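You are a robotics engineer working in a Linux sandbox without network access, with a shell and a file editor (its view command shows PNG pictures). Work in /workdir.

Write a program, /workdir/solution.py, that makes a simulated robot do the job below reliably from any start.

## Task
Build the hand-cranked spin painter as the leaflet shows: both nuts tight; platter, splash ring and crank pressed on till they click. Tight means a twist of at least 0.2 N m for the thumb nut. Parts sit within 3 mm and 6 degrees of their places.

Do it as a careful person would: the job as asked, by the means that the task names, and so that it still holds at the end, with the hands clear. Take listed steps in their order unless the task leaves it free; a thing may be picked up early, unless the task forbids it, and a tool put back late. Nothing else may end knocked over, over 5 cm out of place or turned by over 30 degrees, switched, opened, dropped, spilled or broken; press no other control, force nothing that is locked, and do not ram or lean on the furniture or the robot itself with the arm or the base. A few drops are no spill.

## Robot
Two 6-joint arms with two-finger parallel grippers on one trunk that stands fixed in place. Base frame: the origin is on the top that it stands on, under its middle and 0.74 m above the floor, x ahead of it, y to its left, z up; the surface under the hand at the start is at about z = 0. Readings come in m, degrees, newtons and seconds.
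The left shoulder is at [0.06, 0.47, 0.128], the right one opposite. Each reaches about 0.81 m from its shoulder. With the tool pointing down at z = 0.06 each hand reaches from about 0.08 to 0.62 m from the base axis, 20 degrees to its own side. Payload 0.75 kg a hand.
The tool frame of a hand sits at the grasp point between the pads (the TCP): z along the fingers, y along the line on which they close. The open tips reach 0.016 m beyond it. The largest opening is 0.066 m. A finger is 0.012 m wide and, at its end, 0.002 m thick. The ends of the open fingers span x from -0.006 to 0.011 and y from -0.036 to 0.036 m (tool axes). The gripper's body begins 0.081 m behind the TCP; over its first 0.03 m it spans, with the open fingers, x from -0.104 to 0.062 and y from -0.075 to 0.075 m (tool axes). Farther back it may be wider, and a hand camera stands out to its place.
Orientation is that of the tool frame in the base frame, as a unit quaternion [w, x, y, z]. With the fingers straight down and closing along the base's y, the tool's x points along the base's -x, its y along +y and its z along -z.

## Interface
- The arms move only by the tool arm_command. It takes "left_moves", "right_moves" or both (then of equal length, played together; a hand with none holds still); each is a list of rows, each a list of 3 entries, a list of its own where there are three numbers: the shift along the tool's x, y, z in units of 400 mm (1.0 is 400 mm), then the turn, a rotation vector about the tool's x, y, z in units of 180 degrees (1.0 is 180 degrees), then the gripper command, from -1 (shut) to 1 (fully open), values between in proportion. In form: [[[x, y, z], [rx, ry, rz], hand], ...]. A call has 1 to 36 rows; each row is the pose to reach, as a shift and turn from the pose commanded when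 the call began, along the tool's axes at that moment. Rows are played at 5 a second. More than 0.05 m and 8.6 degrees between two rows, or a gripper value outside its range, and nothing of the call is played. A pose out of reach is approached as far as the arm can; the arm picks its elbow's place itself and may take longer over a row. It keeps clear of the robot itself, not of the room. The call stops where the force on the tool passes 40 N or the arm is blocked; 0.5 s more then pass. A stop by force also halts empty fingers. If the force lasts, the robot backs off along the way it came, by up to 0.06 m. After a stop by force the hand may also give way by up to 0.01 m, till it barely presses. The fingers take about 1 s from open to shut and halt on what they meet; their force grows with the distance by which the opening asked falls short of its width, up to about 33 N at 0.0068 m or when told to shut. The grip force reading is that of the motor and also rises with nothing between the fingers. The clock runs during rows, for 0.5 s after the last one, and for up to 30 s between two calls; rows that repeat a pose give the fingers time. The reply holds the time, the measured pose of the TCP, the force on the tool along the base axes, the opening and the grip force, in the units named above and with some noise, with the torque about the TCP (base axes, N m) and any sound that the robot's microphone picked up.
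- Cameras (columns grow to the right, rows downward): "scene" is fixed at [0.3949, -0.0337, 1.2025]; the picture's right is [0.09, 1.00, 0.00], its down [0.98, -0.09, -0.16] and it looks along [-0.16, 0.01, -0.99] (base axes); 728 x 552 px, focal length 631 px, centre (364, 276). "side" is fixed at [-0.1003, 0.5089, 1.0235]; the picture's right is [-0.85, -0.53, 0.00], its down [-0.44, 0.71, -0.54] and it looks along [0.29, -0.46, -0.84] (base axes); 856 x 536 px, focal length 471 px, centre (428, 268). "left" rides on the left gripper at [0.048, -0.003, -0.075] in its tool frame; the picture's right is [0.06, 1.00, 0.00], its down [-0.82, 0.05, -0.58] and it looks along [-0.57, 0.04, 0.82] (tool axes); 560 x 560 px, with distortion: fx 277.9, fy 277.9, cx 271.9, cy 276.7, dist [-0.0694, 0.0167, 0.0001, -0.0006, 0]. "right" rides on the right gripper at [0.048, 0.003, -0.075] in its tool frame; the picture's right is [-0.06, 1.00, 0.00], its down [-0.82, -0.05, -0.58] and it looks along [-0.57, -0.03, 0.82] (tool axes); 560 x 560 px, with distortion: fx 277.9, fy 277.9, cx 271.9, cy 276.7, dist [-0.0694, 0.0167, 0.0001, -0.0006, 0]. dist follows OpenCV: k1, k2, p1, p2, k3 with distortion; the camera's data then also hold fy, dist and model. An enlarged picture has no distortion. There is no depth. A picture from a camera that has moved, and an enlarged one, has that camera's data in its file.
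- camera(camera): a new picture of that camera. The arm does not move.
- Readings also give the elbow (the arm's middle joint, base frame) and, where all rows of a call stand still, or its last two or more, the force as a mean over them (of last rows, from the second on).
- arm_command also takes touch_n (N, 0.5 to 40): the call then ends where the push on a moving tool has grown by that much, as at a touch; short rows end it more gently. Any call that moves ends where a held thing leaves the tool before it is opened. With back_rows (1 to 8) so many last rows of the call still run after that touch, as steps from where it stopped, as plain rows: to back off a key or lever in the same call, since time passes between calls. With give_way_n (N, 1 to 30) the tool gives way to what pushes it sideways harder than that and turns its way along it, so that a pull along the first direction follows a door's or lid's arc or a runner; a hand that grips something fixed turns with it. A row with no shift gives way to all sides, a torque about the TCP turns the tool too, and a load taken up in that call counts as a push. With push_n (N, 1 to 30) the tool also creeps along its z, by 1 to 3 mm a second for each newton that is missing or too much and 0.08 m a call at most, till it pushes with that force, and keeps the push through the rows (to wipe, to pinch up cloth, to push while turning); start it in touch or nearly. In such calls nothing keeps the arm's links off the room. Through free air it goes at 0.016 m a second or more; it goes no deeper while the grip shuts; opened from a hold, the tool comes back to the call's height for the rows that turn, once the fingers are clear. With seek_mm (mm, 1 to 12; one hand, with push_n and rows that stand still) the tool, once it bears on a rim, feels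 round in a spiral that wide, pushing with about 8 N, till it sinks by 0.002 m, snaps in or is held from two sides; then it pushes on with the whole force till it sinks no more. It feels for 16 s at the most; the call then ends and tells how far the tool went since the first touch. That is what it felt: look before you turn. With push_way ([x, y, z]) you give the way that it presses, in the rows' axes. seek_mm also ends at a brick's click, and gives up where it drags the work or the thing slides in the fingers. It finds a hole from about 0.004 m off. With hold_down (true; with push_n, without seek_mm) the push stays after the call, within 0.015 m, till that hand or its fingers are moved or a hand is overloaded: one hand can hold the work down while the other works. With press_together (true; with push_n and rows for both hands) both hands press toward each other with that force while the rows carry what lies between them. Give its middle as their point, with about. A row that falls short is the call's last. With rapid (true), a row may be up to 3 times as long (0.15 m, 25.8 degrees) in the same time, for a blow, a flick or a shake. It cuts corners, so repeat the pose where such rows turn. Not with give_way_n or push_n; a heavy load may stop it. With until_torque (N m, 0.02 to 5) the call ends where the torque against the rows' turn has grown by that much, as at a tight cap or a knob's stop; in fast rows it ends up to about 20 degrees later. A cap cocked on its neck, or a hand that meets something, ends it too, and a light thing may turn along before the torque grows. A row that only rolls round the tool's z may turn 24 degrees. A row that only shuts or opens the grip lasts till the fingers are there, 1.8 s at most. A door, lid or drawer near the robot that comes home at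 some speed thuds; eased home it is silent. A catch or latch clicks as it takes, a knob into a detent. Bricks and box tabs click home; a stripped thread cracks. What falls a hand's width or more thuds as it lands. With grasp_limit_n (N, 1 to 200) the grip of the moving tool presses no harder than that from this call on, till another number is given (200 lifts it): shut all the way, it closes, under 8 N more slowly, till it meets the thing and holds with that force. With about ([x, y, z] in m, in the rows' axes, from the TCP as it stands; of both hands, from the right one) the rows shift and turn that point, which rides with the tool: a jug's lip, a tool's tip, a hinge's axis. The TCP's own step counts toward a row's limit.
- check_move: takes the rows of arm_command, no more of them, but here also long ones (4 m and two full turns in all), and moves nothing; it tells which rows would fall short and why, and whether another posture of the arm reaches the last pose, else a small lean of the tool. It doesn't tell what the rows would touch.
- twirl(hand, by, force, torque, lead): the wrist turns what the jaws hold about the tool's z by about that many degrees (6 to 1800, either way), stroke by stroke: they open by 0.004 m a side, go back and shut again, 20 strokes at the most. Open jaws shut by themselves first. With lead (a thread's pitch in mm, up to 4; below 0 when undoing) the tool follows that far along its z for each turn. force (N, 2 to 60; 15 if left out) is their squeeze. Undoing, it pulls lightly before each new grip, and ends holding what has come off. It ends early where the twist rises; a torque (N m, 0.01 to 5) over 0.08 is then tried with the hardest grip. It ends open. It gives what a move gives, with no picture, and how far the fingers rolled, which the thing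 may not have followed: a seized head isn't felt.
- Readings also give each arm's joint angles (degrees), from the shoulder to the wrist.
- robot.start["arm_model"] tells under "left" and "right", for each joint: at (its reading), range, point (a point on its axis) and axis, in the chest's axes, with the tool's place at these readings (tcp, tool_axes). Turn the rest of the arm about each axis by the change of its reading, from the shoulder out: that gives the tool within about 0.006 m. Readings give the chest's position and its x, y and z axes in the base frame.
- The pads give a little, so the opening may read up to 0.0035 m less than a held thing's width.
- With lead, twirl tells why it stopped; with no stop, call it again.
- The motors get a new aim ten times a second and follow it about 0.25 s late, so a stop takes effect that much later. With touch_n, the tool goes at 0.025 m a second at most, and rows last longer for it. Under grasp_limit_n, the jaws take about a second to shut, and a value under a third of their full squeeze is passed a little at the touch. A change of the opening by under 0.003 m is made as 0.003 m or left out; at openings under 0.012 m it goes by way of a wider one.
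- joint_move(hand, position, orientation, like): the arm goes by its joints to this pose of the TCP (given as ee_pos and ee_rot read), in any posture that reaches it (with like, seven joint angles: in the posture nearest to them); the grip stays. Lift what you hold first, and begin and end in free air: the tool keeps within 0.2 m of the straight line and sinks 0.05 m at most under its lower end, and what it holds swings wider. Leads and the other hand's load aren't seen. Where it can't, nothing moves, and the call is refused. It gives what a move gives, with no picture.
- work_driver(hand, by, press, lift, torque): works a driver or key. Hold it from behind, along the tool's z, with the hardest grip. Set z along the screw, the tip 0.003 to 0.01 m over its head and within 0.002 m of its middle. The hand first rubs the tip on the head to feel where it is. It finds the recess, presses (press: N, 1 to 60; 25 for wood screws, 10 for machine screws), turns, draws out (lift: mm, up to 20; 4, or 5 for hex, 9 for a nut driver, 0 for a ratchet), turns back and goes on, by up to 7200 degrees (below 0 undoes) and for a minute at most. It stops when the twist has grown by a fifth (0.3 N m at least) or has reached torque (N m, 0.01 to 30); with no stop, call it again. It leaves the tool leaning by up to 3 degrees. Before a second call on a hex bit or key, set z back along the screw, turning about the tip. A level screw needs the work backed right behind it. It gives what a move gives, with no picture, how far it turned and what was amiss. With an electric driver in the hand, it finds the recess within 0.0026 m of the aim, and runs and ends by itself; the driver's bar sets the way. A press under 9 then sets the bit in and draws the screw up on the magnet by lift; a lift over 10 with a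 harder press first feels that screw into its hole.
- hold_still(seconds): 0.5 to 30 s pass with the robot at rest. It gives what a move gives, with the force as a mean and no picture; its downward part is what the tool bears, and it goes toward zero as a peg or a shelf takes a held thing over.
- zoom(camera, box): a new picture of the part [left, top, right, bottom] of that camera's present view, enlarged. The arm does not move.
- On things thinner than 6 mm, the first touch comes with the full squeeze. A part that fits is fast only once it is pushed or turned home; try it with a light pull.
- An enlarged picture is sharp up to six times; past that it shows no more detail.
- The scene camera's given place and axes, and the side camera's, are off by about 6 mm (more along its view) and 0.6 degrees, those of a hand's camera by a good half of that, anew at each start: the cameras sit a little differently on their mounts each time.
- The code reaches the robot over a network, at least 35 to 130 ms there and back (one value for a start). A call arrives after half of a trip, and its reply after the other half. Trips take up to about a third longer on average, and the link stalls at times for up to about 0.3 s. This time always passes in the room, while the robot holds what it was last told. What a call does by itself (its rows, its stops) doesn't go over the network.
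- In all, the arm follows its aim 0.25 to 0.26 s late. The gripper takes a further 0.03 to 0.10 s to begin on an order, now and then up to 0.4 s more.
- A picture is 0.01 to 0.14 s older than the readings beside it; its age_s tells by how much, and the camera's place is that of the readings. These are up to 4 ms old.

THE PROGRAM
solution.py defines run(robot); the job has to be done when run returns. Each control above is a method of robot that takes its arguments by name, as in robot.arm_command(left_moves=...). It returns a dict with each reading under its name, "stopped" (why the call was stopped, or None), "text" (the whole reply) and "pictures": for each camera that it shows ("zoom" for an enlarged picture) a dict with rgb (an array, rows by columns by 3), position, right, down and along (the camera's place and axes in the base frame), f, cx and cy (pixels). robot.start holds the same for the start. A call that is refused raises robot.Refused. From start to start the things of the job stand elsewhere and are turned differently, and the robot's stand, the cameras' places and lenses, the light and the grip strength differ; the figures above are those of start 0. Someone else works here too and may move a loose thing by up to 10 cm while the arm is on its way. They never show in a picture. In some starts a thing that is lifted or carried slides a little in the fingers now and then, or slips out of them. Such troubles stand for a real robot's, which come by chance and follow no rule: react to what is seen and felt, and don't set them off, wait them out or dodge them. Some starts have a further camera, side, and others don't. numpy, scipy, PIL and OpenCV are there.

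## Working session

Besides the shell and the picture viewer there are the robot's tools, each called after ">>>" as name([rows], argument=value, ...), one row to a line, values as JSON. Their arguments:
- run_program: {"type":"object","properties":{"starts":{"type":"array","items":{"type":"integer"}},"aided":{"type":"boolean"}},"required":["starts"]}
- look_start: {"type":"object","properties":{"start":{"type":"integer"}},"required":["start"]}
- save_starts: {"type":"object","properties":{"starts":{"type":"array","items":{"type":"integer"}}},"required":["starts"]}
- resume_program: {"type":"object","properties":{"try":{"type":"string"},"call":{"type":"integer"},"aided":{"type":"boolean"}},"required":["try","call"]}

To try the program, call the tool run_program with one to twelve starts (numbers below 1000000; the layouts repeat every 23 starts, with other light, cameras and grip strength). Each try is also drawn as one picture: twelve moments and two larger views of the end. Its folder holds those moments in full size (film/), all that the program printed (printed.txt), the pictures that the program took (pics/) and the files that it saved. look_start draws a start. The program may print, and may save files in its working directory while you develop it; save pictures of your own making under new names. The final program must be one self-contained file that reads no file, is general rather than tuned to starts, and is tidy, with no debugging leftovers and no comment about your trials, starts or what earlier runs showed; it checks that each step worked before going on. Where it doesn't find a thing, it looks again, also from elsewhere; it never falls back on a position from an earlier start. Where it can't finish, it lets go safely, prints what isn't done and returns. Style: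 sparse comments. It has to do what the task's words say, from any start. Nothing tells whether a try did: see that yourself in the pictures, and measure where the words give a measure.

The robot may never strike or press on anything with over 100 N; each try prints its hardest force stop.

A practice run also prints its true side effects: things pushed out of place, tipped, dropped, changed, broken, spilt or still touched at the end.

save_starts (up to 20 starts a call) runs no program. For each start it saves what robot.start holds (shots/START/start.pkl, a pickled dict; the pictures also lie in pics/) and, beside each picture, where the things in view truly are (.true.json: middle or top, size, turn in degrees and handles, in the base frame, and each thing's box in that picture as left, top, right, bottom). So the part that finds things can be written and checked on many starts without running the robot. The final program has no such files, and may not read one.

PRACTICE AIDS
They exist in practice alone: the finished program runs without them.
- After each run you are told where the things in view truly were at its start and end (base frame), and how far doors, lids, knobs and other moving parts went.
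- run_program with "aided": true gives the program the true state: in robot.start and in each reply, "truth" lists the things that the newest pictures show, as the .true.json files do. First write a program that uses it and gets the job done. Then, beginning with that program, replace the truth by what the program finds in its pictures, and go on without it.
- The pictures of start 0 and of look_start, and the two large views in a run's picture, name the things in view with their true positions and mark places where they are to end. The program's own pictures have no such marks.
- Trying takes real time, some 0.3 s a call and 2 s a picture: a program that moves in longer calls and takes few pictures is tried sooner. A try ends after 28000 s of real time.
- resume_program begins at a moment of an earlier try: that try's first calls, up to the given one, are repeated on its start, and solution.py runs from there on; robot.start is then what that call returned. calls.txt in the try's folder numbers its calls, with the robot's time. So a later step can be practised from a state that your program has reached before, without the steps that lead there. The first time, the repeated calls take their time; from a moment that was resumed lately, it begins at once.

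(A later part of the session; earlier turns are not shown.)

```bash
cd /workdir; cat src/j_build.py
```

```text
# ---------------------------------------------------------------- building

HUB = shift(0.3 * MM, 0, PINCH[2, 3])


def likeliest(misses, play):
    """The best place to try for a hole, from where it was expected, after these places have failed."""
    spots = np.mgrid[-3:3.1:0.25, -3:3.1:0.25, 0:1].reshape(3, -1).T * MM
    belief = np.exp(-norm(spots) / (0.6 * MM))
    for miss in misses:
        belief *= 1.03 - np.exp(-(norm((spots - miss)[:, :2]) / play) ** 4)
    return spots[(np.exp(-(norm(spots[:, None] - spots) / (0.9 * play)) ** 2) @ belief).argmax()]


class Workshop(Handling):
    """Fits the parts one by one."""

    ATTEMPTS = 12

    def __init__(self, robot):
        super().__init__(robot)
        self.tried_seat, self.fastened = None, set()

    def work_solids(self):
        return placed([solid for part in self.work for solid in part.solids], inv(self.part(BASE).T))

    def covers(self):
        """What may hide the work: loose parts, and the one that is in the hand or may be on its seat by now."""
        loose, seat = self.room.solids(*self.work), self.tried_seat
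        if self.held:
            return loose + placed(self.held.kind.solids, self.carried)
        return loose + (placed(seat.kind.solids, self.goal(seat)) if seat else [])

    def move_work(self, T):
        """Notes that the base, with all that is on it, stands at this pose."""
        D = T @ inv(self.part(BASE).T)
        for part in self.work:
            part.T = D @ part.T

    def goal(self, seat):
        base, host = self.part(BASE), self.part(seat.host)
        T = base.T @ seat.at
        T[:2, 3] = (host.T @ seat.at if seat.host in (BASE, BRIDGE) else host.T)[:2, 3]
        if seat.kind is CANVAS:
            T[:3, :3] = host.T[:3, :3]
        if seat.kind in MESHES:
            other = self.part(MESHES[seat.kind])
            phase = wrap(yaw_of(other.T) - yaw_of(base.T), other.kind.period) / other.kind.period
            T = T @ turn(2, np.pi + (0.5 - phase) * seat.kind.period)
        return T

    def find_work(self):
        """Looks for the base far and wide, with the fixed camera."""
        base, solids, covers = self.part(BASE), self.work_solids(), self.covers()
        uv = self.fixed["scene"].project(base.T[:3, 3])
        low = np.clip(uv - 160, 0, self.fixed["scene"].size - 320)
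        picture = self.fixed_view("scene", (*low, *(low + 320)))
        starts = [search(solids, base.T @ turn(2, yaw), picture, shift(*base.T[:3, 3]), np.array([0.12, 0.12, 0, 0, 0, 0]))[0]
                  for yaw in np.arange(-40, 41, 5) * DEG]
        fits = [match(solids, T, picture, [8 * MM, 8 * MM, 0, 0, 0, 4 * DEG], others=placed(covers, T @ inv(base.T)))
                for T in [base.T, *starts]]
        T, score = max(fits, key=lambda fit: fit[1] - 0.05 * (fit is not fits[0]))
        dbg('find_work', six(difference(T, base.T)), '%.2f %.2f' % (score, fits[0][1]))
        if score > 0.4:
            self.move_work(T)

    def track(self, seat, least=0.0):
        """Measures where the work stands now, for it slides easily. A smaller move than `least` is ignored."""
        picture, fits, base = self.hand_view(self.active), [], self.part(BASE)
        pivot, others = shift(*self.goal(seat)[:3, 3]), self.covers()
        for reach, swing in ((6 * MM, 1.5 * DEG), (25 * MM, 6 * DEG)):
            fits.append(match(self.work_solids(), base.T, picture, [reach, reach, 0, 0, 0, swing], pivot, others))
            if fits[-1][1] > 0.55:
                break
        T, score = max(fits, key=lambda fit: fit[1])
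        if score < 0.4:
            raise Failed("the base was not where it had been seen")
        if norm(difference(T @ inv(base.T) @ pivot, pivot)[:3]) >= least:
            self.move_work(T)

    def sight(self, seat):
        """Measures the pin or rim that takes this seat's part."""
        self.track(seat)
        if seat.kind is BRIDGE:
            return
        host, board = self.part(seat.host), seat.host in (BASE, BRIDGE)
        mouth = self.goal(seat)[:3, 3] + seat.depth * UP
        pegs = [solid for solid in host.kind.solids[board:] if norm((host.T @ solid.at)[:2, 3] - mouth[:2]) < 3 * MM]
        picture = self.hand_view(self.active, mouth, 20 * MM + host.kind.radius * (seat.host in (PLATTER, TUB)))
        swing = 0 if board else min(host.kind.period / 2, 45 * DEG if seat.kind is CANVAS else 4 * DEG)
        T, score = match(pegs, host.T, picture, [2.5 * MM, 2.5 * MM, 0, 0, 0, swing], others=self.room.solids(host))
        dbg('sight', six(difference(T, host.T)), '%.2f' % score)
        if score < 0.35:
            raise Failed(f"the place of the {seat.kind.name} is not seen")
        if seat.host is BASE:
            self.move_work(T)
        else:
            host.T = T
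        if seat.kind in MESHES:
            other = self.part(MESHES[seat.kind])
            other.T = match(other.kind.solids, other.T, self.close_up(other.kind, other.T, 5 * MM),
                            [MM, MM, 0, 0, 0, other.kind.period / 2], others=self.room.solids(other))[0]

    def upright(self, goal):
        """The tool's pose that holds the part where it is, but turned as at the goal."""
        return frame(goal[:3, :3], self.carried[:3, 3]) @ inv(self.hold)

    def wiggle(self, goal, size):
        """Works the held part to and fro in several directions, bearing down lightly."""
        arm, kind, middle = self.active, self.held.kind, shift(*self.carried[:3, 3])
        outward = arm.outward(middle[:3, 3])
        sway = 2.5 * MM / kind.radius * (kind.period > 0)
        strokes = [np.r_[4 * MM * np.cos(a) * outward + 6 * MM * np.sin(a) * np.cross(UP, outward), 0, 0, sway * s]
                   for a, s in zip(np.array([0, 90, 45, 135]) * DEG, (0, 0, 1, -1))]
        steps = [size * k * stroke for stroke in strokes for k in (1, 1, -1, -1, 1, 1, -1, -1)] + [np.zeros(6)]
        q = arm.joints(np.array([nudge(middle, step) @ self.upright(goal) for step in steps]))
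        arm.play(arm.rows(arm.lead(q, 0) + arm.give(self.hold, -4.5 * UP), arm.aim))

    def sink(self, goal, height):
        """Slides the held part down to a height over its seat, wiggling it where it catches."""
        for size in (0, 0.8, 1.0, 1.3, 1.0, 1.5):
            if size:
                self.wiggle(goal, size)
                dbg('wiggled', size, six(difference(self.carried, goal)), self.active.force)
            self.lower(np.r_[self.carried[:2, 3], goal[2, 3] + height], 4 * MM, 4 + 3 * size)
            self.feel()
            dbg('sunk', '%.1f' % (height / MM), six(difference(self.carried, goal)), '%.1f' % (excess(self.held.kind, self.carried, goal) / MM - height / MM), self.active.force)
            if excess(self.held.kind, self.carried, goal) < height + 2.8 * MM:
                return
        raise Failed(f"the {self.held.kind.name} does not go down")

    def enter(self, seat, tool):
        """Sets the held part on its pin, trying elsewhere where it meets the rim. Returns the pose to go on to."""
        kind, misses = seat.kind, []
        leeway = (0.6 if kind.radius > 0.06 else 1.2) * DEG
        goal = self.carry(self.goal(seat), tool, self.room.rise(self.held, self.goal(seat)), leeway)
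        for attempt in range(8):
            if kind is not TUB:  # The tub hides the work from the camera.
                self.track(seat, (0.7 if attempt else 1.2) * MM)
            goal = equivalent(kind, self.goal(seat), goal)
            aim = goal[:3, 3] + likeliest(misses, seat.play)
            self.approach(aim + (seat.depth + 2 * MM) * UP, self.hold, 0.8 * MM)
            for wiggling in (False, True):
                if wiggling:
                    self.wiggle(goal, 0.8)
                    aim[:2] = self.carried[:2, 3]
                self.lower(aim + max(seat.depth - 4.5 * MM, MM) * UP, 2.2 * MM, 3.0)
                self.feel()
                height = excess(kind, self.carried, goal)
                dbg('peck' + 'W' * wiggling, (aim - goal[:3, 3])[:2] / MM, six(difference(self.carried, goal)), '%.1f' % ((height - seat.depth) / MM), self.active.force)
                if height < max(seat.depth - 2.4 * MM, 4 * MM):
                    return goal
                if not wiggling:
                    misses.append(self.carried[:3, 3] - goal[:3, 3])
                if kind is RING or height > seat.depth + (1.2 if attempt else -0.5) * MM:
                    break
            self.lift(11 * MM)
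            self.feel()
            if norm(difference(goal, self.carried)[3:]) > 1.3 * leeway:
                goal = self.carry(goal, tool, seat.depth + 14 * MM, leeway)
        raise Failed(f"the {kind.name} does not go on")

    def press(self, joints):
        """Bears down ever harder, in the posture that `joints` gives, until something clicks."""
        arm = self.active
        arm.sounds.clear()
        for force in (6, 10, 14, 18, 22, 26, 30, 33, 36, 46):
            reply = arm.play(np.linspace(arm.aim, arm.bear(joints(), PINCH, -force * UP), 4)[1:])
            dbg('   press', force, (arm.tool() @ PINCH)[:3, 3] / MM, arm.force, arm.width)
            if reply["stopped"] or arm.sounds:
                break
        arm.relax()
        return bool(arm.sounds)

    def stand_over(self, T, period, tools, rise, opening, skip=()):
        """Brings the better placed hand over a pose, ready to take one of these tool poses on it."""
        room, best = self.room, (Stance(60, None, None), None)
        for arm, G in itertools.product(self.arms.values(), tools):
            options = stances(arm, spun(T, period) @ G, rise)
            if stance := best_stance(room, arm, options, opening, room.obstacles(*skip), best[0].cost):
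                best = stance, arm
        stance, arm = best
        if arm is None:
            raise Failed("no hand can get there")
        room.tried.append(stance.tool)
        self.go(arm, stance.hover, opening)

    def press_ring(self, seat, ring):
        """The ring only snaps under a push through its middle, so the open fingers wedge into its opening."""
        top, middle = shift(z=RING.height) @ flat(*ring.T[:3, 3], yaw_of(self.part(CANVAS).T)), shift(2.5 * MM)
        self.stand_over(top, CANVAS.period, [tool_pose((0, 0, 0), 0) @ inv(middle)], 35 * MM, Arm.OPEN, [ring])
        arm = self.active
        ring.T, score = match(RING.solids, ring.T, self.close_up(RING, ring.T, 10 * MM), [4 * MM, 4 * MM, 0, 0, 0, 0])
        if score < 0.4:
            raise Failed("the splash ring is not seen on the tub")
        point = ring.T[:3, 3] + RING.height * UP
        self.approach(point, middle, MM)
        for depth in np.arange(2, 12, 2) * MM:
            if arm.force[2] < 5:
                arm.glide(point - depth * UP, middle)
                dbg('   down', ((arm.tool() @ middle)[:3, 3] - point) / MM, arm.force, arm.width)
        clicked = arm.force[2] > 3 and self.press(lambda: arm.q)
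        arm.play([arm.aim] * 2, arm.opening(Arm.OPEN - 7 * MM))
        self.lift(45 * MM)
        return clicked

    def regrip(self, nut, hub):
        """Opens, turns the hand back as far as it goes and takes the nut again. Returns the wrist's own drag."""
        arm = self.active
        arm.play([arm.aim], arm.opening(GRIPS[NUT][0].opening))
        arm.anchor()
        arm.roll(-140 * DEG, 22 * DEG)
        drag = -arm.twist
        T, score = match(NUT.solids, nut.T, self.close_up(NUT, nut.T, 6 * MM), [6 * MM, 6 * MM, 2 * MM, 0, 0, 15 * DEG])
        dbg('nut', pose(T), '%.2f' % score, 'hub', (arm.tool() @ hub)[:3, 3] / MM, '%.2f' % arm.twist)
        if score < 0.3:
            raise Failed("the thumb nut is not seen on its post")
        self.move_work(shift(*(T - nut.T)[:2, 3]) @ self.part(BASE).T)
        nut.T, point = T, np.r_[T[:2, 3], 66 * MM]
        if np.any(abs((arm.tool() @ hub)[:3, 3] - point) > np.array([1.2, 1.2, 2]) * MM):
            arm.glide(point + 8 * MM * UP, hub)
            self.approach(point, hub, MM)
        arm.play([arm.lead(arm.q, 0)] * 3, -1.0, grasp_limit_n=200)
        dbg('  gripped', (arm.tool() @ hub)[:3, 3] / MM, arm.width, '%.2f' % arm.twist, arm.force)
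        if not GRIPS[NUT][0].fits(arm.width):
            raise Failed("the fingers missed the thumb nut")
        return drag

    def tighten(self, enough):
        """Turns on, a little at a time, and returns the greatest twist that the wrist gave."""
        arm, twists = self.active, [0.0]
        while len(twists) < 11 and np.mean(twists[-2:]) < enough and arm.aim[5] < 160 * DEG:
            arm.roll(arm.aim[5] + 4 * DEG, 22 * DEG)
            twists.append(arm.twist)
        arm.roll(arm.q[5], 22 * DEG)
        dbg('tighten', np.array(twists), arm.width)
        return np.convolve(twists, (0.5, 0.5)).max()

    def screw(self, seat, nut):
        """Runs the nut down its post stroke by stroke, and tightens it."""
        arm, grip, drags, borne = self.active, GRIPS[NUT][0], [], None
        if (arm.tool() @ PINCH)[2, 3] > nut.T[2, 3] + NUT.height:
            self.stand_over(nut.T, 0, [tool_pose((0, 0, 3 * MM), 0) @ inv(HUB)], HOVER, grip.opening, [nut])
            arm = self.active
        for _ in range(18):
            drags.append(self.regrip(nut, HUB if borne is None else shift(MM) @ HUB))
            if borne is None:
                start = arm.q[5]
                borne = [] if arm.roll(155 * DEG, 12 * DEG, until_torque=0.12)["stopped"] else None
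                nut.T = shift(z=-1.25 * MM * (arm.q[5] - start) / (2 * np.pi)) @ nut.T
                dbg('stroke', '%.0f %.2f' % ((arm.q[5] - start) / DEG, arm.twist), arm.force, arm.width)
                continue
            drag = max(0.05, np.median(drags))
            borne.append(self.tighten(drag + 0.32) - drag)
            if max(borne) > (0.29 if len(borne) < 3 else 0.23):
                break
            if borne[-1] < 0.1:
                borne = None
        arm.play([arm.aim] * 2, arm.opening(grip.opening))
        self.lift(HOVER + NUT.height)
        return max(borne or [0]) > 0.23

    def spot(self, seat):
        """Looks for a part on or over a seat. Returns its pose and how well the picture agrees."""
        kind = seat.kind
        self.track(seat)
        goal, others = self.goal(seat), [solid for part in self.work for solid in part.solids]
        tilt, spin = 3 * DEG * (kind.radius > 0.035), min(kind.period / 2, 15 * DEG if kind is not PLATTER else 45 * DEG)
        picture = self.close_up(kind, shift(z=seat.depth / 2) @ goal, 10 * MM + seat.depth / 2)
        fits = []
        for height in np.arange(0, seat.depth + 3 * MM, 8 * MM):
            fits.append(match(kind.solids, shift(z=height) @ goal, picture, [MM, MM, 5 * MM, tilt, tilt, spin], others=others))
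            if fits[0][1] > 0.6:
                break
        T, score = max(fits, key=lambda fit: fit[1] - 0.08 * (fit is not fits[0]))
        dbg('check', kind.name, six(difference(T, equivalent(kind, goal, T))), '%.2f %.2f' % (score, colour_share(kind, T, picture, others)), 'excess %.1f' % (excess(kind, T, goal) / MM))
        return T, score * (colour_share(kind, T, picture, others) > 0.2)

    def beside(self, seat, part):
        """Whether a loose part is on a seat, or so near that it may hide it."""
        return norm((part.T - self.goal(seat))[:2, 3]) < 15 * MM + part.kind.radius * part.perched

    def seated(self, seat, looking=False):
        """The part that is on a seat's pin, if any; looks from other sides where the first view leaves doubt."""
        kind, goal, grip, views = seat.kind, self.goal(seat), GRIPS[seat.kind][0], []
        near = [part for part in self.room.parts if part.kind is kind and not part.fitted and self.beside(seat, part)]
        self.room.parts = [part for part in self.room.parts if part not in near]
        for k in range(3):
            if k or not looking:
                rise = pick_rise(kind, goal, grip.tools[0]) + seat.depth
                self.stand_over(goal, seat.period, grip.tools, rise, grip.opening)
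            views.append(self.spot(seat))
            if views[-1][1] > 0.55:
                break
        T, score = max(views, key=lambda view: view[1])
        if score > 0.45:
            self.room.parts.append(Part(kind, T, 2.0))
            return self.room.parts[-1]
        self.room.parts += [part for part in near if part.perched and not looking]
        return None

    def examine(self, part):
        """Takes a close look at a part that seems to lie so that no hand can take it."""
        points = apply(part.T, part.kind.hull)
        over = shift(*points.mean(0)[:2], points[:, 2].max() + HOVER)
        self.stand_over(over, 0, [tool_pose((0, 0, 0), 0, lean * DEG) @ inv(PINCH) for lean in (0, 20, 40)], HOVER, Arm.OPEN)
        self.inspect(part)

    def plan(self, seat, stray=None):
        """The next carry: straight to the seat, or by way of a free spot where that spares an awkward reach."""
        room, arms, goals = self.room, self.arms.values(), spun(self.goal(seat), seat.period)
        fitted = sum(part.kind is seat.kind for part in self.work)
        self.search({seat.kind: fitted + 1}, LIKELY)
        loose = [part for part in room.parts if part.kind is seat.kind and not part.fitted]
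        loose = sorted(loose, key=lambda part: -part.score)[:KIT[seat.kind] - fitted]
        loose = [stray] if stray else [part for part in loose if part.score > SURE] or loose
        plans = [plan for part in loose if (plan := plan_carry(room, arms, part, part.T, goals, seat))]
        best = min(plans, key=lambda plan: plan.cost, default=None)
        bound = best.cost - (25 if seat.kind in (WASHER, BRIDGE) else 4) if best else 60
        if bound > 0:
            best = next(filter(None, (plan_relay(room, arms, part, goals, seat, bound) for part in loose)), best)
        if best is None or best.cost > 34:
            bound = 80 if best is None else best.cost
            fallen = [part for part in loose if not upright(part.T)]
            best = next(filter(None, (plan_turn(room, arms, part, goals, seat, bound) for part in fallen)), best)
        if best is None and loose:
            self.examine(loose[0])
        if best is None:
            raise Failed(f"no hand can bring the {seat.kind.name}" if loose else f"the {seat.kind.name} is not found")
        dbg('plan', seat.kind.name, pose(best.part.T), 'direct' if best.seat else 'relay ' + pose(best.goal), best.arm.side, '%.1f %.1f %.1f' % (best.cost, best.pick.cost, best.place.cost), (best.arm.joints(best.pick.tool) / DEG).round(), (best.arm.joints(best.place.tool) / DEG).round())
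        room.tried += [best.pick.tool, best.place.tool]
        return best

    def bring(self, seat, stray):
        """Fetches a part, or takes the one that is caught over the seat, and slides it home."""
        kind = seat.kind
        for _ in range(4):
            if (plan := self.plan(seat, stray)).seat:
                break
            self.take(plan)
            self.set_down(plan.goal, plan.place.tool)
        else:
            raise Failed(f"the {kind.name} cannot be brought into reach")
        if not self.beside(seat, plan.part):
            self.go(plan.arm, plan.place.hover, plan.grip.opening)
            self.sight(seat)
        self.take(plan)
        self.tried_seat = seat
        goal = self.enter(seat, plan.place.tool)
        if kind not in (NUT, RING):
            self.sink(goal, MM + max(0.0, 2 * MM - plan.grip.height))
        if kind in (PLATTER, CRANK) and self.press(lambda: plan.arm.joints(self.upright(goal))):
            self.fastened.add(seat)
        self.release(self.carried if kind is NUT else goal, self.room.rise(plan.part, goal))

    def home(self, seat, part):
        """Whether a part is as far on as it gets before it is screwed or wedged down."""
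        off = difference(part.T, equivalent(part.kind, self.goal(seat), part.T))
        if part.kind is NUT:
            return off[2] < 10 * MM
        pressed = part.kind not in (PLATTER, CRANK) or seat in self.fastened
        return seat in self.fastened or pressed and excess(part.kind, part.T, self.goal(seat)) < 2.6 * MM

    def fit(self, seat):
        kind = seat.kind
        part = self.seated(seat) if self.tried_seat is seat else None
        if not (part and self.home(seat, part)):
            self.bring(seat, part)
            part = self.seated(seat, looking=True)
            if not (part and self.home(seat, part)):
                raise Failed(f"the {kind.name} is not on its seat")
        if kind in (NUT, RING) and seat not in self.fastened:
            if not (self.screw if kind is NUT else self.press_ring)(seat, part):
                raise Failed(f"the {kind.name} is not fast")
            self.fastened.add(seat)
            part = self.seated(seat, looking=True)
            if not part or excess(kind, part.T, self.goal(seat)) > 2.6 * MM:
                self.fastened.remove(seat)
                raise Failed(f"the {kind.name} is not all the way down")
        part.T, part.fitted = flat(*part.T[:2, 3], self.goal(seat)[2, 3], yaw_of(part.T)), True
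        self.tried_seat = None
        spare = [other for other in self.room.parts if other.kind is kind and not other.fitted]
        complete = sum(other.kind is kind for other in self.work) == KIT[kind]
        self.room.parts = [other for other in self.room.parts if not (other in spare and (complete or other.perched))]

    def regroup(self, seat):
        """After a step has failed: frees the hand, steps back and takes stock again."""
        self.upset.add(seat.kind)
        self.free_hand()
        self.park()
        self.find_work()
        for part in self.room.parts:
            part.score = max(0.85 * part.score, *(1.05 * level * (part.score > level) for level in (SURE, LIKELY)))
        self.room.parts = [part for part in self.room.parts if part.fitted or part.score > 0.3]
        self.take_stock(self.overview(), [*{later.kind for later in SEATS[SEATS.index(seat):]}, WASHER_REST])

    def persist(self, seat):
        self.room.tried = []
        for attempt in range(self.ATTEMPTS):
            try:
                if attempt:
                    self.regroup(seat)
                return self.fit(seat)
            except (*TROUBLES, self.robot.Refused) as trouble:
                dbg('TROUBLE', trouble, '' if isinstance(trouble, Failed) else traceback.format_exc())
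                print(f"{seat.kind.name}: {trouble}")
        raise Failed(f"the {seat.kind.name} could not be fitted")

    def withdraw(self):
        """Puts down what the hand still holds and takes the arm clear of the work."""
        for _ in range(3):
            with contextlib.suppress(*TROUBLES, self.robot.Refused):
                self.free_hand()
                return self.park()
        print("The hand could not be taken clear.")
```

```bash
cd /workdir; cat src/h_survey.py; sed -n 1590,1612p runs/053_start95/dbg.txt | cut -c1-220
```

```text
# ---------------------------------------------------------------- surveying the table

class Survey:
    """Calibrates the arms and keeps track of where the parts are."""

    # Hand poses for the left arm: place, yaw, pitch and roll. The right arm mirrors them.
    HIGH_VIEWS = [(0.30, 0.30, 0.18, 30, 0, 0), (0.30, 0.28, 0.17, 120, -10, 0), (0.22, 0.12, 0.2, 40, -20, 0)]
    LOW_VIEWS = [(0.19, 0.17, 0.14, 150, 0, 15), (0.16, 0.07, 0.14, 60, 20, 0), (0.18, 0.0, 0.135, 0, -10, -12),
                 (0.28, 0.02, 0.14, 100, 0, 0), (0.32, 0.25, 0.14, -50, 5, 10)]

    def __init__(self, robot):
        self.robot = robot
        self.arms = {side: Arm(robot, side) for side in ("left", "right")}
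        self.fixed = {camera: Picture(data, camera) for camera, data in robot.start["pictures"].items()
                      if camera not in self.arms}
        self.calibration = Calibration(self.arms, self.fixed)
        self.room = Room(self.arms.values())
        self.tones, self.active, self.upset, self.missed = {}, None, set(), []

    @property
    def work(self):
        return [part for part in self.room.parts if part.fitted]

    def part(self, kind):
        parts = [part for part in self.room.parts if part.kind is kind]
        return max(parts, key=lambda part: (part.fitted, part.score), default=None)

    def relief(self, *skip):
        return Relief([part for part in self.room.parts if part not in skip
                       and (part.fitted or part.score > LIKELY and not part.perched)])

    def go(self, arm, goal, width=None, load=(), by=None):
        if not reachable(goal):
            raise Failed("a pose is out of reach")
        if self.active not in (None, arm):
            self.park()
        self.active = arm
        grip = None if width is None else arm.opening(width)
        stops = [goal] if by is None or not reachable(by) else [by, goal]
        way = self.room.route(arm, stops[0], max(arm.width, width or 0), load)
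        reply = arm.travel(way + stops[1:], grip, self.room.pace(arm, goal))
        if reply["stopped"] or norm(arm.tool()[:3, 3] - arm.tool(goal)[:3, 3]) > 0.025:
            arm.adrift = True
            raise Failed("the arm did not get where it was sent")

    @staticmethod
    def parked(arm):
        return arm.joints(tool_pose((0.36, 0.88 * arm.shoulder[1], 0.24), 0))

    def park(self):
        if self.active:
            self.go(self.active, self.parked(self.active), Arm.OPEN)
            self.active = None

    def fixed_view(self, camera, box=None):
        if box is None:
            data = self.robot.camera(camera=camera)["pictures"][camera]
        else:
            data = self.robot.zoom(camera=camera, box=[int(b) for b in box])["pictures"]["zoom"]
        picture = Picture(data, camera)
        picture.T, picture.table = self.calibration.pose(picture), self.tones.get(camera)
        picture.masks = placed([solid for arm in self.arms.values() for solid in arm.solids()], inv(picture.T))
        return picture

    def overview(self):
        """Whole and enlarged views of the work area from the fixed cameras."""
        pictures = [self.fixed_view(camera) for camera in self.fixed]
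        area = np.mgrid[-0.05:0.66:0.03, -0.62:0.56:0.03, 0:1].reshape(3, -1).T
        for whole in list(pictures):
            uv = whole.project(area)
            uv = uv[whole.inside(uv)]
            low, size = uv.min(0), np.ptp(uv, axis=0)
            count = 3 if whole.source == "scene" else 2
            for corner in itertools.product(np.linspace(0, 1 - 1.2 / count, count), repeat=2):
                tile = low + size * corner, low + size * np.add(corner, 1.2 / count)
                if np.all((uv > tile[0]) & (uv < tile[1]), 1).mean() > 0.04:
                    pictures.append(self.fixed_view(whole.source, np.concatenate(tile)))
        return pictures

    def hand_view(self, arm, target=None, radius=0.0):
        """A picture from the hand's camera, enlarged to this radius round a target."""
        box = None
        if target is not None:
            whole = arm.lens
            whole.T = arm.camera()
            half = np.clip(whole.f * radius / norm(target - whole.eye), whole.size[0] / 12, whole.size[0] / 2)
            middle = np.clip(whole.project(target), half, whole.size - half)
            box = *(middle - half), *(middle + half)
        picture = arm.look(box)
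        picture.table = self.tones.get(arm.side)
        return picture

    def tour(self, arm, views):
        side, pictures = np.sign(arm.shoulder[1]), []
        for x, y, z, yaw, pitch, roll in views:
            T = tool_pose((x, side * y, z), -side * yaw * DEG, pitch * DEG) @ turn(0, side * roll * DEG)
            q = arm.joints(T)
            if reachable(q) and self.room.clearance(arm, q, Arm.OPEN, self.room.obstacles()) > 0.02:
                with contextlib.suppress(Failed):
                    self.go(arm, q, Arm.OPEN)
                    arm.play([arm.aim])
                    pictures.append(self.hand_view(arm))
        return pictures

    def calibrate(self, pictures):
        for picture in pictures:
            self.calibration.add(picture)
        agreed = self.calibration.solve()
        for picture in pictures:
            picture.T = self.calibration.pose(picture)
        return agreed

    def set_tones(self, pictures):
        for source in {picture.source for picture in pictures} - set(self.tones):
            self.tones[source] = np.median([table_tone(picture) for picture in pictures if picture.source == source
                                            and picture.f < 1.2 * min(p.f for p in pictures if p.source == source)], 0)
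        for picture in pictures:
            picture.table = self.tones[picture.source]

    def prepare(self):
        for arm in self.arms.values():
            arm.travel([self.parked(arm)], 1.0)
        pictures = self.overview()
        self.set_tones(pictures)
        self.calibrate(pictures)
        self.room.leaflet = find_leaflet(pictures[:len(self.fixed)])
        for arm, views in itertools.product(self.arms.values(), (self.HIGH_VIEWS, self.LOW_VIEWS)):
            toured = self.tour(arm, views)
            agreed = self.calibrate(toured)
            pictures += toured
        self.park()
        if min(agreed.values()) < 4:
            raise Failed("the arms could not be calibrated")
        for picture in pictures:
            picture.T = self.calibration.pose(picture)
        self.set_tones(pictures)
        self.calibration.views.clear()
        self.take_stock(pictures, [*KIT, WASHER_REST])
        self.search(KIT)
        if any(self.part(kind) is None for kind in (BASE, BRIDGE)):
            raise Failed("the base or the bridge plate is not found")
        self.part(BASE).fitted = True
        if self.part(BRIDGE).support:
            self.room.parts.append(Part(BRIDGE_REST, shift(z=-self.part(BRIDGE).T[2, 3]) @ self.part(BRIDGE).T, 9.0))

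    def stacked(self, a, b):
        """Whether one of two parts may lie on or in the other."""
        return a.kind is not b.kind and any(
            under.kind is STACKS.get(part.kind) or part.perched or part.kind in self.upset and under.kind is RING
            for part, under in ((a, b), (b, a)))

    def take_stock(self, pictures, kinds):
        """Adds the parts that these pictures show; where two claim one spot, the larger and surer one stays."""
        screens = [solid for part in self.work for solid in part.solids]
        relief = self.relief(*(part for part in self.room.parts if part.kind in self.upset and not part.fitted))
        plate = self.part(BRIDGE)
        hints = {kind: [plate.T @ shift(x * MM, 0, 8 * MM) for x in range(-150, 151, 20) if abs(x - SMALL) > 15]
                 for kind in self.upset & {COLLAR, WASHER} if plate}  # These are as white as the plate.
        seen = ranked([s for picture in pictures for s in sightings(picture, kinds, self.upset, screens, relief, hints)])
        seen = [Part(*s) for s in seen if s[2] > 0.42]
        for part, missed in itertools.product(seen, self.missed):
            part.score *= 0.55 if part.kind is missed.kind and norm((part.T - missed.T)[:3, 3]) < 15 * MM else 1.0
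        claims = sorted(self.room.parts + seen, key=lambda part: (not part.fitted, -part.score * part.kind.radius ** 0.2))
        taken, kept = self.room.taken(), []
        for part in claims:
            outline = part.footprint
            if not part.fitted:
                if any(overlap(outline, other) > 0.6 for other in taken) or any(
                        overlap(outline, theirs) > (0.05 if part.kind is other.kind else 0.3)
                        for other, theirs in kept if not self.stacked(part, other)):
                    continue
                if part.support and part.kind is not BRIDGE and not any(
                        other.kind is part.support and overlap(outline, other.footprint) > 0.5 for other in claims):
                    continue
            kept.append((part, outline))
        self.room.parts = [part for part, _ in kept]
        inwards = 0.075 if self.work else 0.0  # Parts are laid out well clear of the walls, but may be moved nearer.
        self.room.spread += [part.T[1, 3] - np.sign(part.T[1, 3]) * inwards for part in self.room.parts if part.score > SURE]

    def outlooks(self):
        """Pictures of the table from ever more places."""
        self.park()
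        yield self.overview()
        for arm in self.arms.values():
            yield self.tour(arm, [(0.3, 0.16, 0.24, 0, 0, 0)]) + self.overview()
        for arm, bearing in itertools.product(self.arms.values(), range(-25, 110, 32)):
            ahead = np.array([np.cos(bearing * DEG), -np.sin(bearing * DEG)])
            yield self.tour(arm, [(*(abs(arm.shoulder[:2]) + out * ahead), 0.2, bearing, pitch, 0)
                                  for out, pitch in ((0.28, -35), (0.44, -10))])

    def search(self, wanted, sure=SURE):
        """Looks until so many parts of each kind are known with some certainty."""
        def missing():
            return [kind for kind, count in wanted.items()
                    if sum(part.kind is kind and part.score > sure for part in self.room.parts) < count]

        outlooks = self.outlooks()
        while missing() and (pictures := next(outlooks, None)) is not None:
            self.take_stock(pictures, [*missing(), WASHER_REST])
1167 feel bridge plate (-0.01 0.00 -0.12 | -0.01 -0.03 -0.01) 0.71 width 0.0476
1167 sunk 1.5 (-0.20 0.31 1.00 | -0.62 0.12 0.33) 1.3 [ 0.9 -4.7 -1.6]
1170       fit 1128 track pic 562 (-0.71 1.08 0.00 | 0.00 0.00 0.07) 0.45
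1170       fit 1129 track pic 562 (-0.93 1.45 0.00 | 0.00 0.00 0.13) 0.46
1171       fit 1130 spot pic 563 (0.11 -1.29 0.27 | 0.01 0.17 0.19) 0.80
1171 check bridge plate (0.11 -1.29 0.27 | 0.01 0.17 0.19) 0.80 1.00 excess 0.4
1171 ==== seat 9 washer real 1940 clock 1350.5
1247 TROUBLE the washer is not found 
1249 find_work (0.50 -0.88 0.00 | 0.00 0.00 -0.06) 0.70 0.70
1261       fit 1131 recognise pic 619 (3.54 3.40 5.35 | 0.00 0.00 0.00) 0.26
1261       fit 1132 <genexpr> pic 619 (5.68 5.12 -0.79 | 0.00 0.00 0.00) 0.80
1261       fit 1133 <genexpr> pic 619 (5.69 5.11 -0.80 | 0.00 0.00 -0.00) 0.80
1261       fit 1134 <genexpr> pic 619 (5.66 5.10 -0.76 | 0.00 0.00 0.00) 0.81
1261       fit 1135 <genexpr> pic 619 (2.77 3.08 6.30 | 0.00 0.00 0.00) 0.22
1261       fit 1136 <genexpr> pic 619 (3.20 3.23 5.18 | 0.00 0.00 -0.00) 0.18
1261       fit 1137 <genexpr> pic 619 (3.29 3.40 5.11 | 0.00 0.00 0.00) 0.15
1261       fit 1138 recognise pic 619 (0.04 0.02 -0.06 | -0.07 -0.09 0.00) 0.81
1261 inspect washer [498.2 -97.0 12.2 | 48.0 tilt 0.0] 0.81 1.00 
1261 TROUBLE the washer lies otherwise than it had seemed 
1264 find_work (-0.08 0.00 0.00 | 0.00 0.00 0.00) 0.70 0.70
1276       fit 1139 recognise pic 631 (3.23 0.56 6.21 | 0.00 0.00 0.00) 0.26
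1276       fit 1140 <genexpr> pic 631 (6.58 0.85 -0.80 | 0.00 0.00 0.00) 0.82
1276       fit 1141 <genexpr> pic 631 (6.60 0.85 -0.82 | 0.00 0.00 -0.00) 0.82
```

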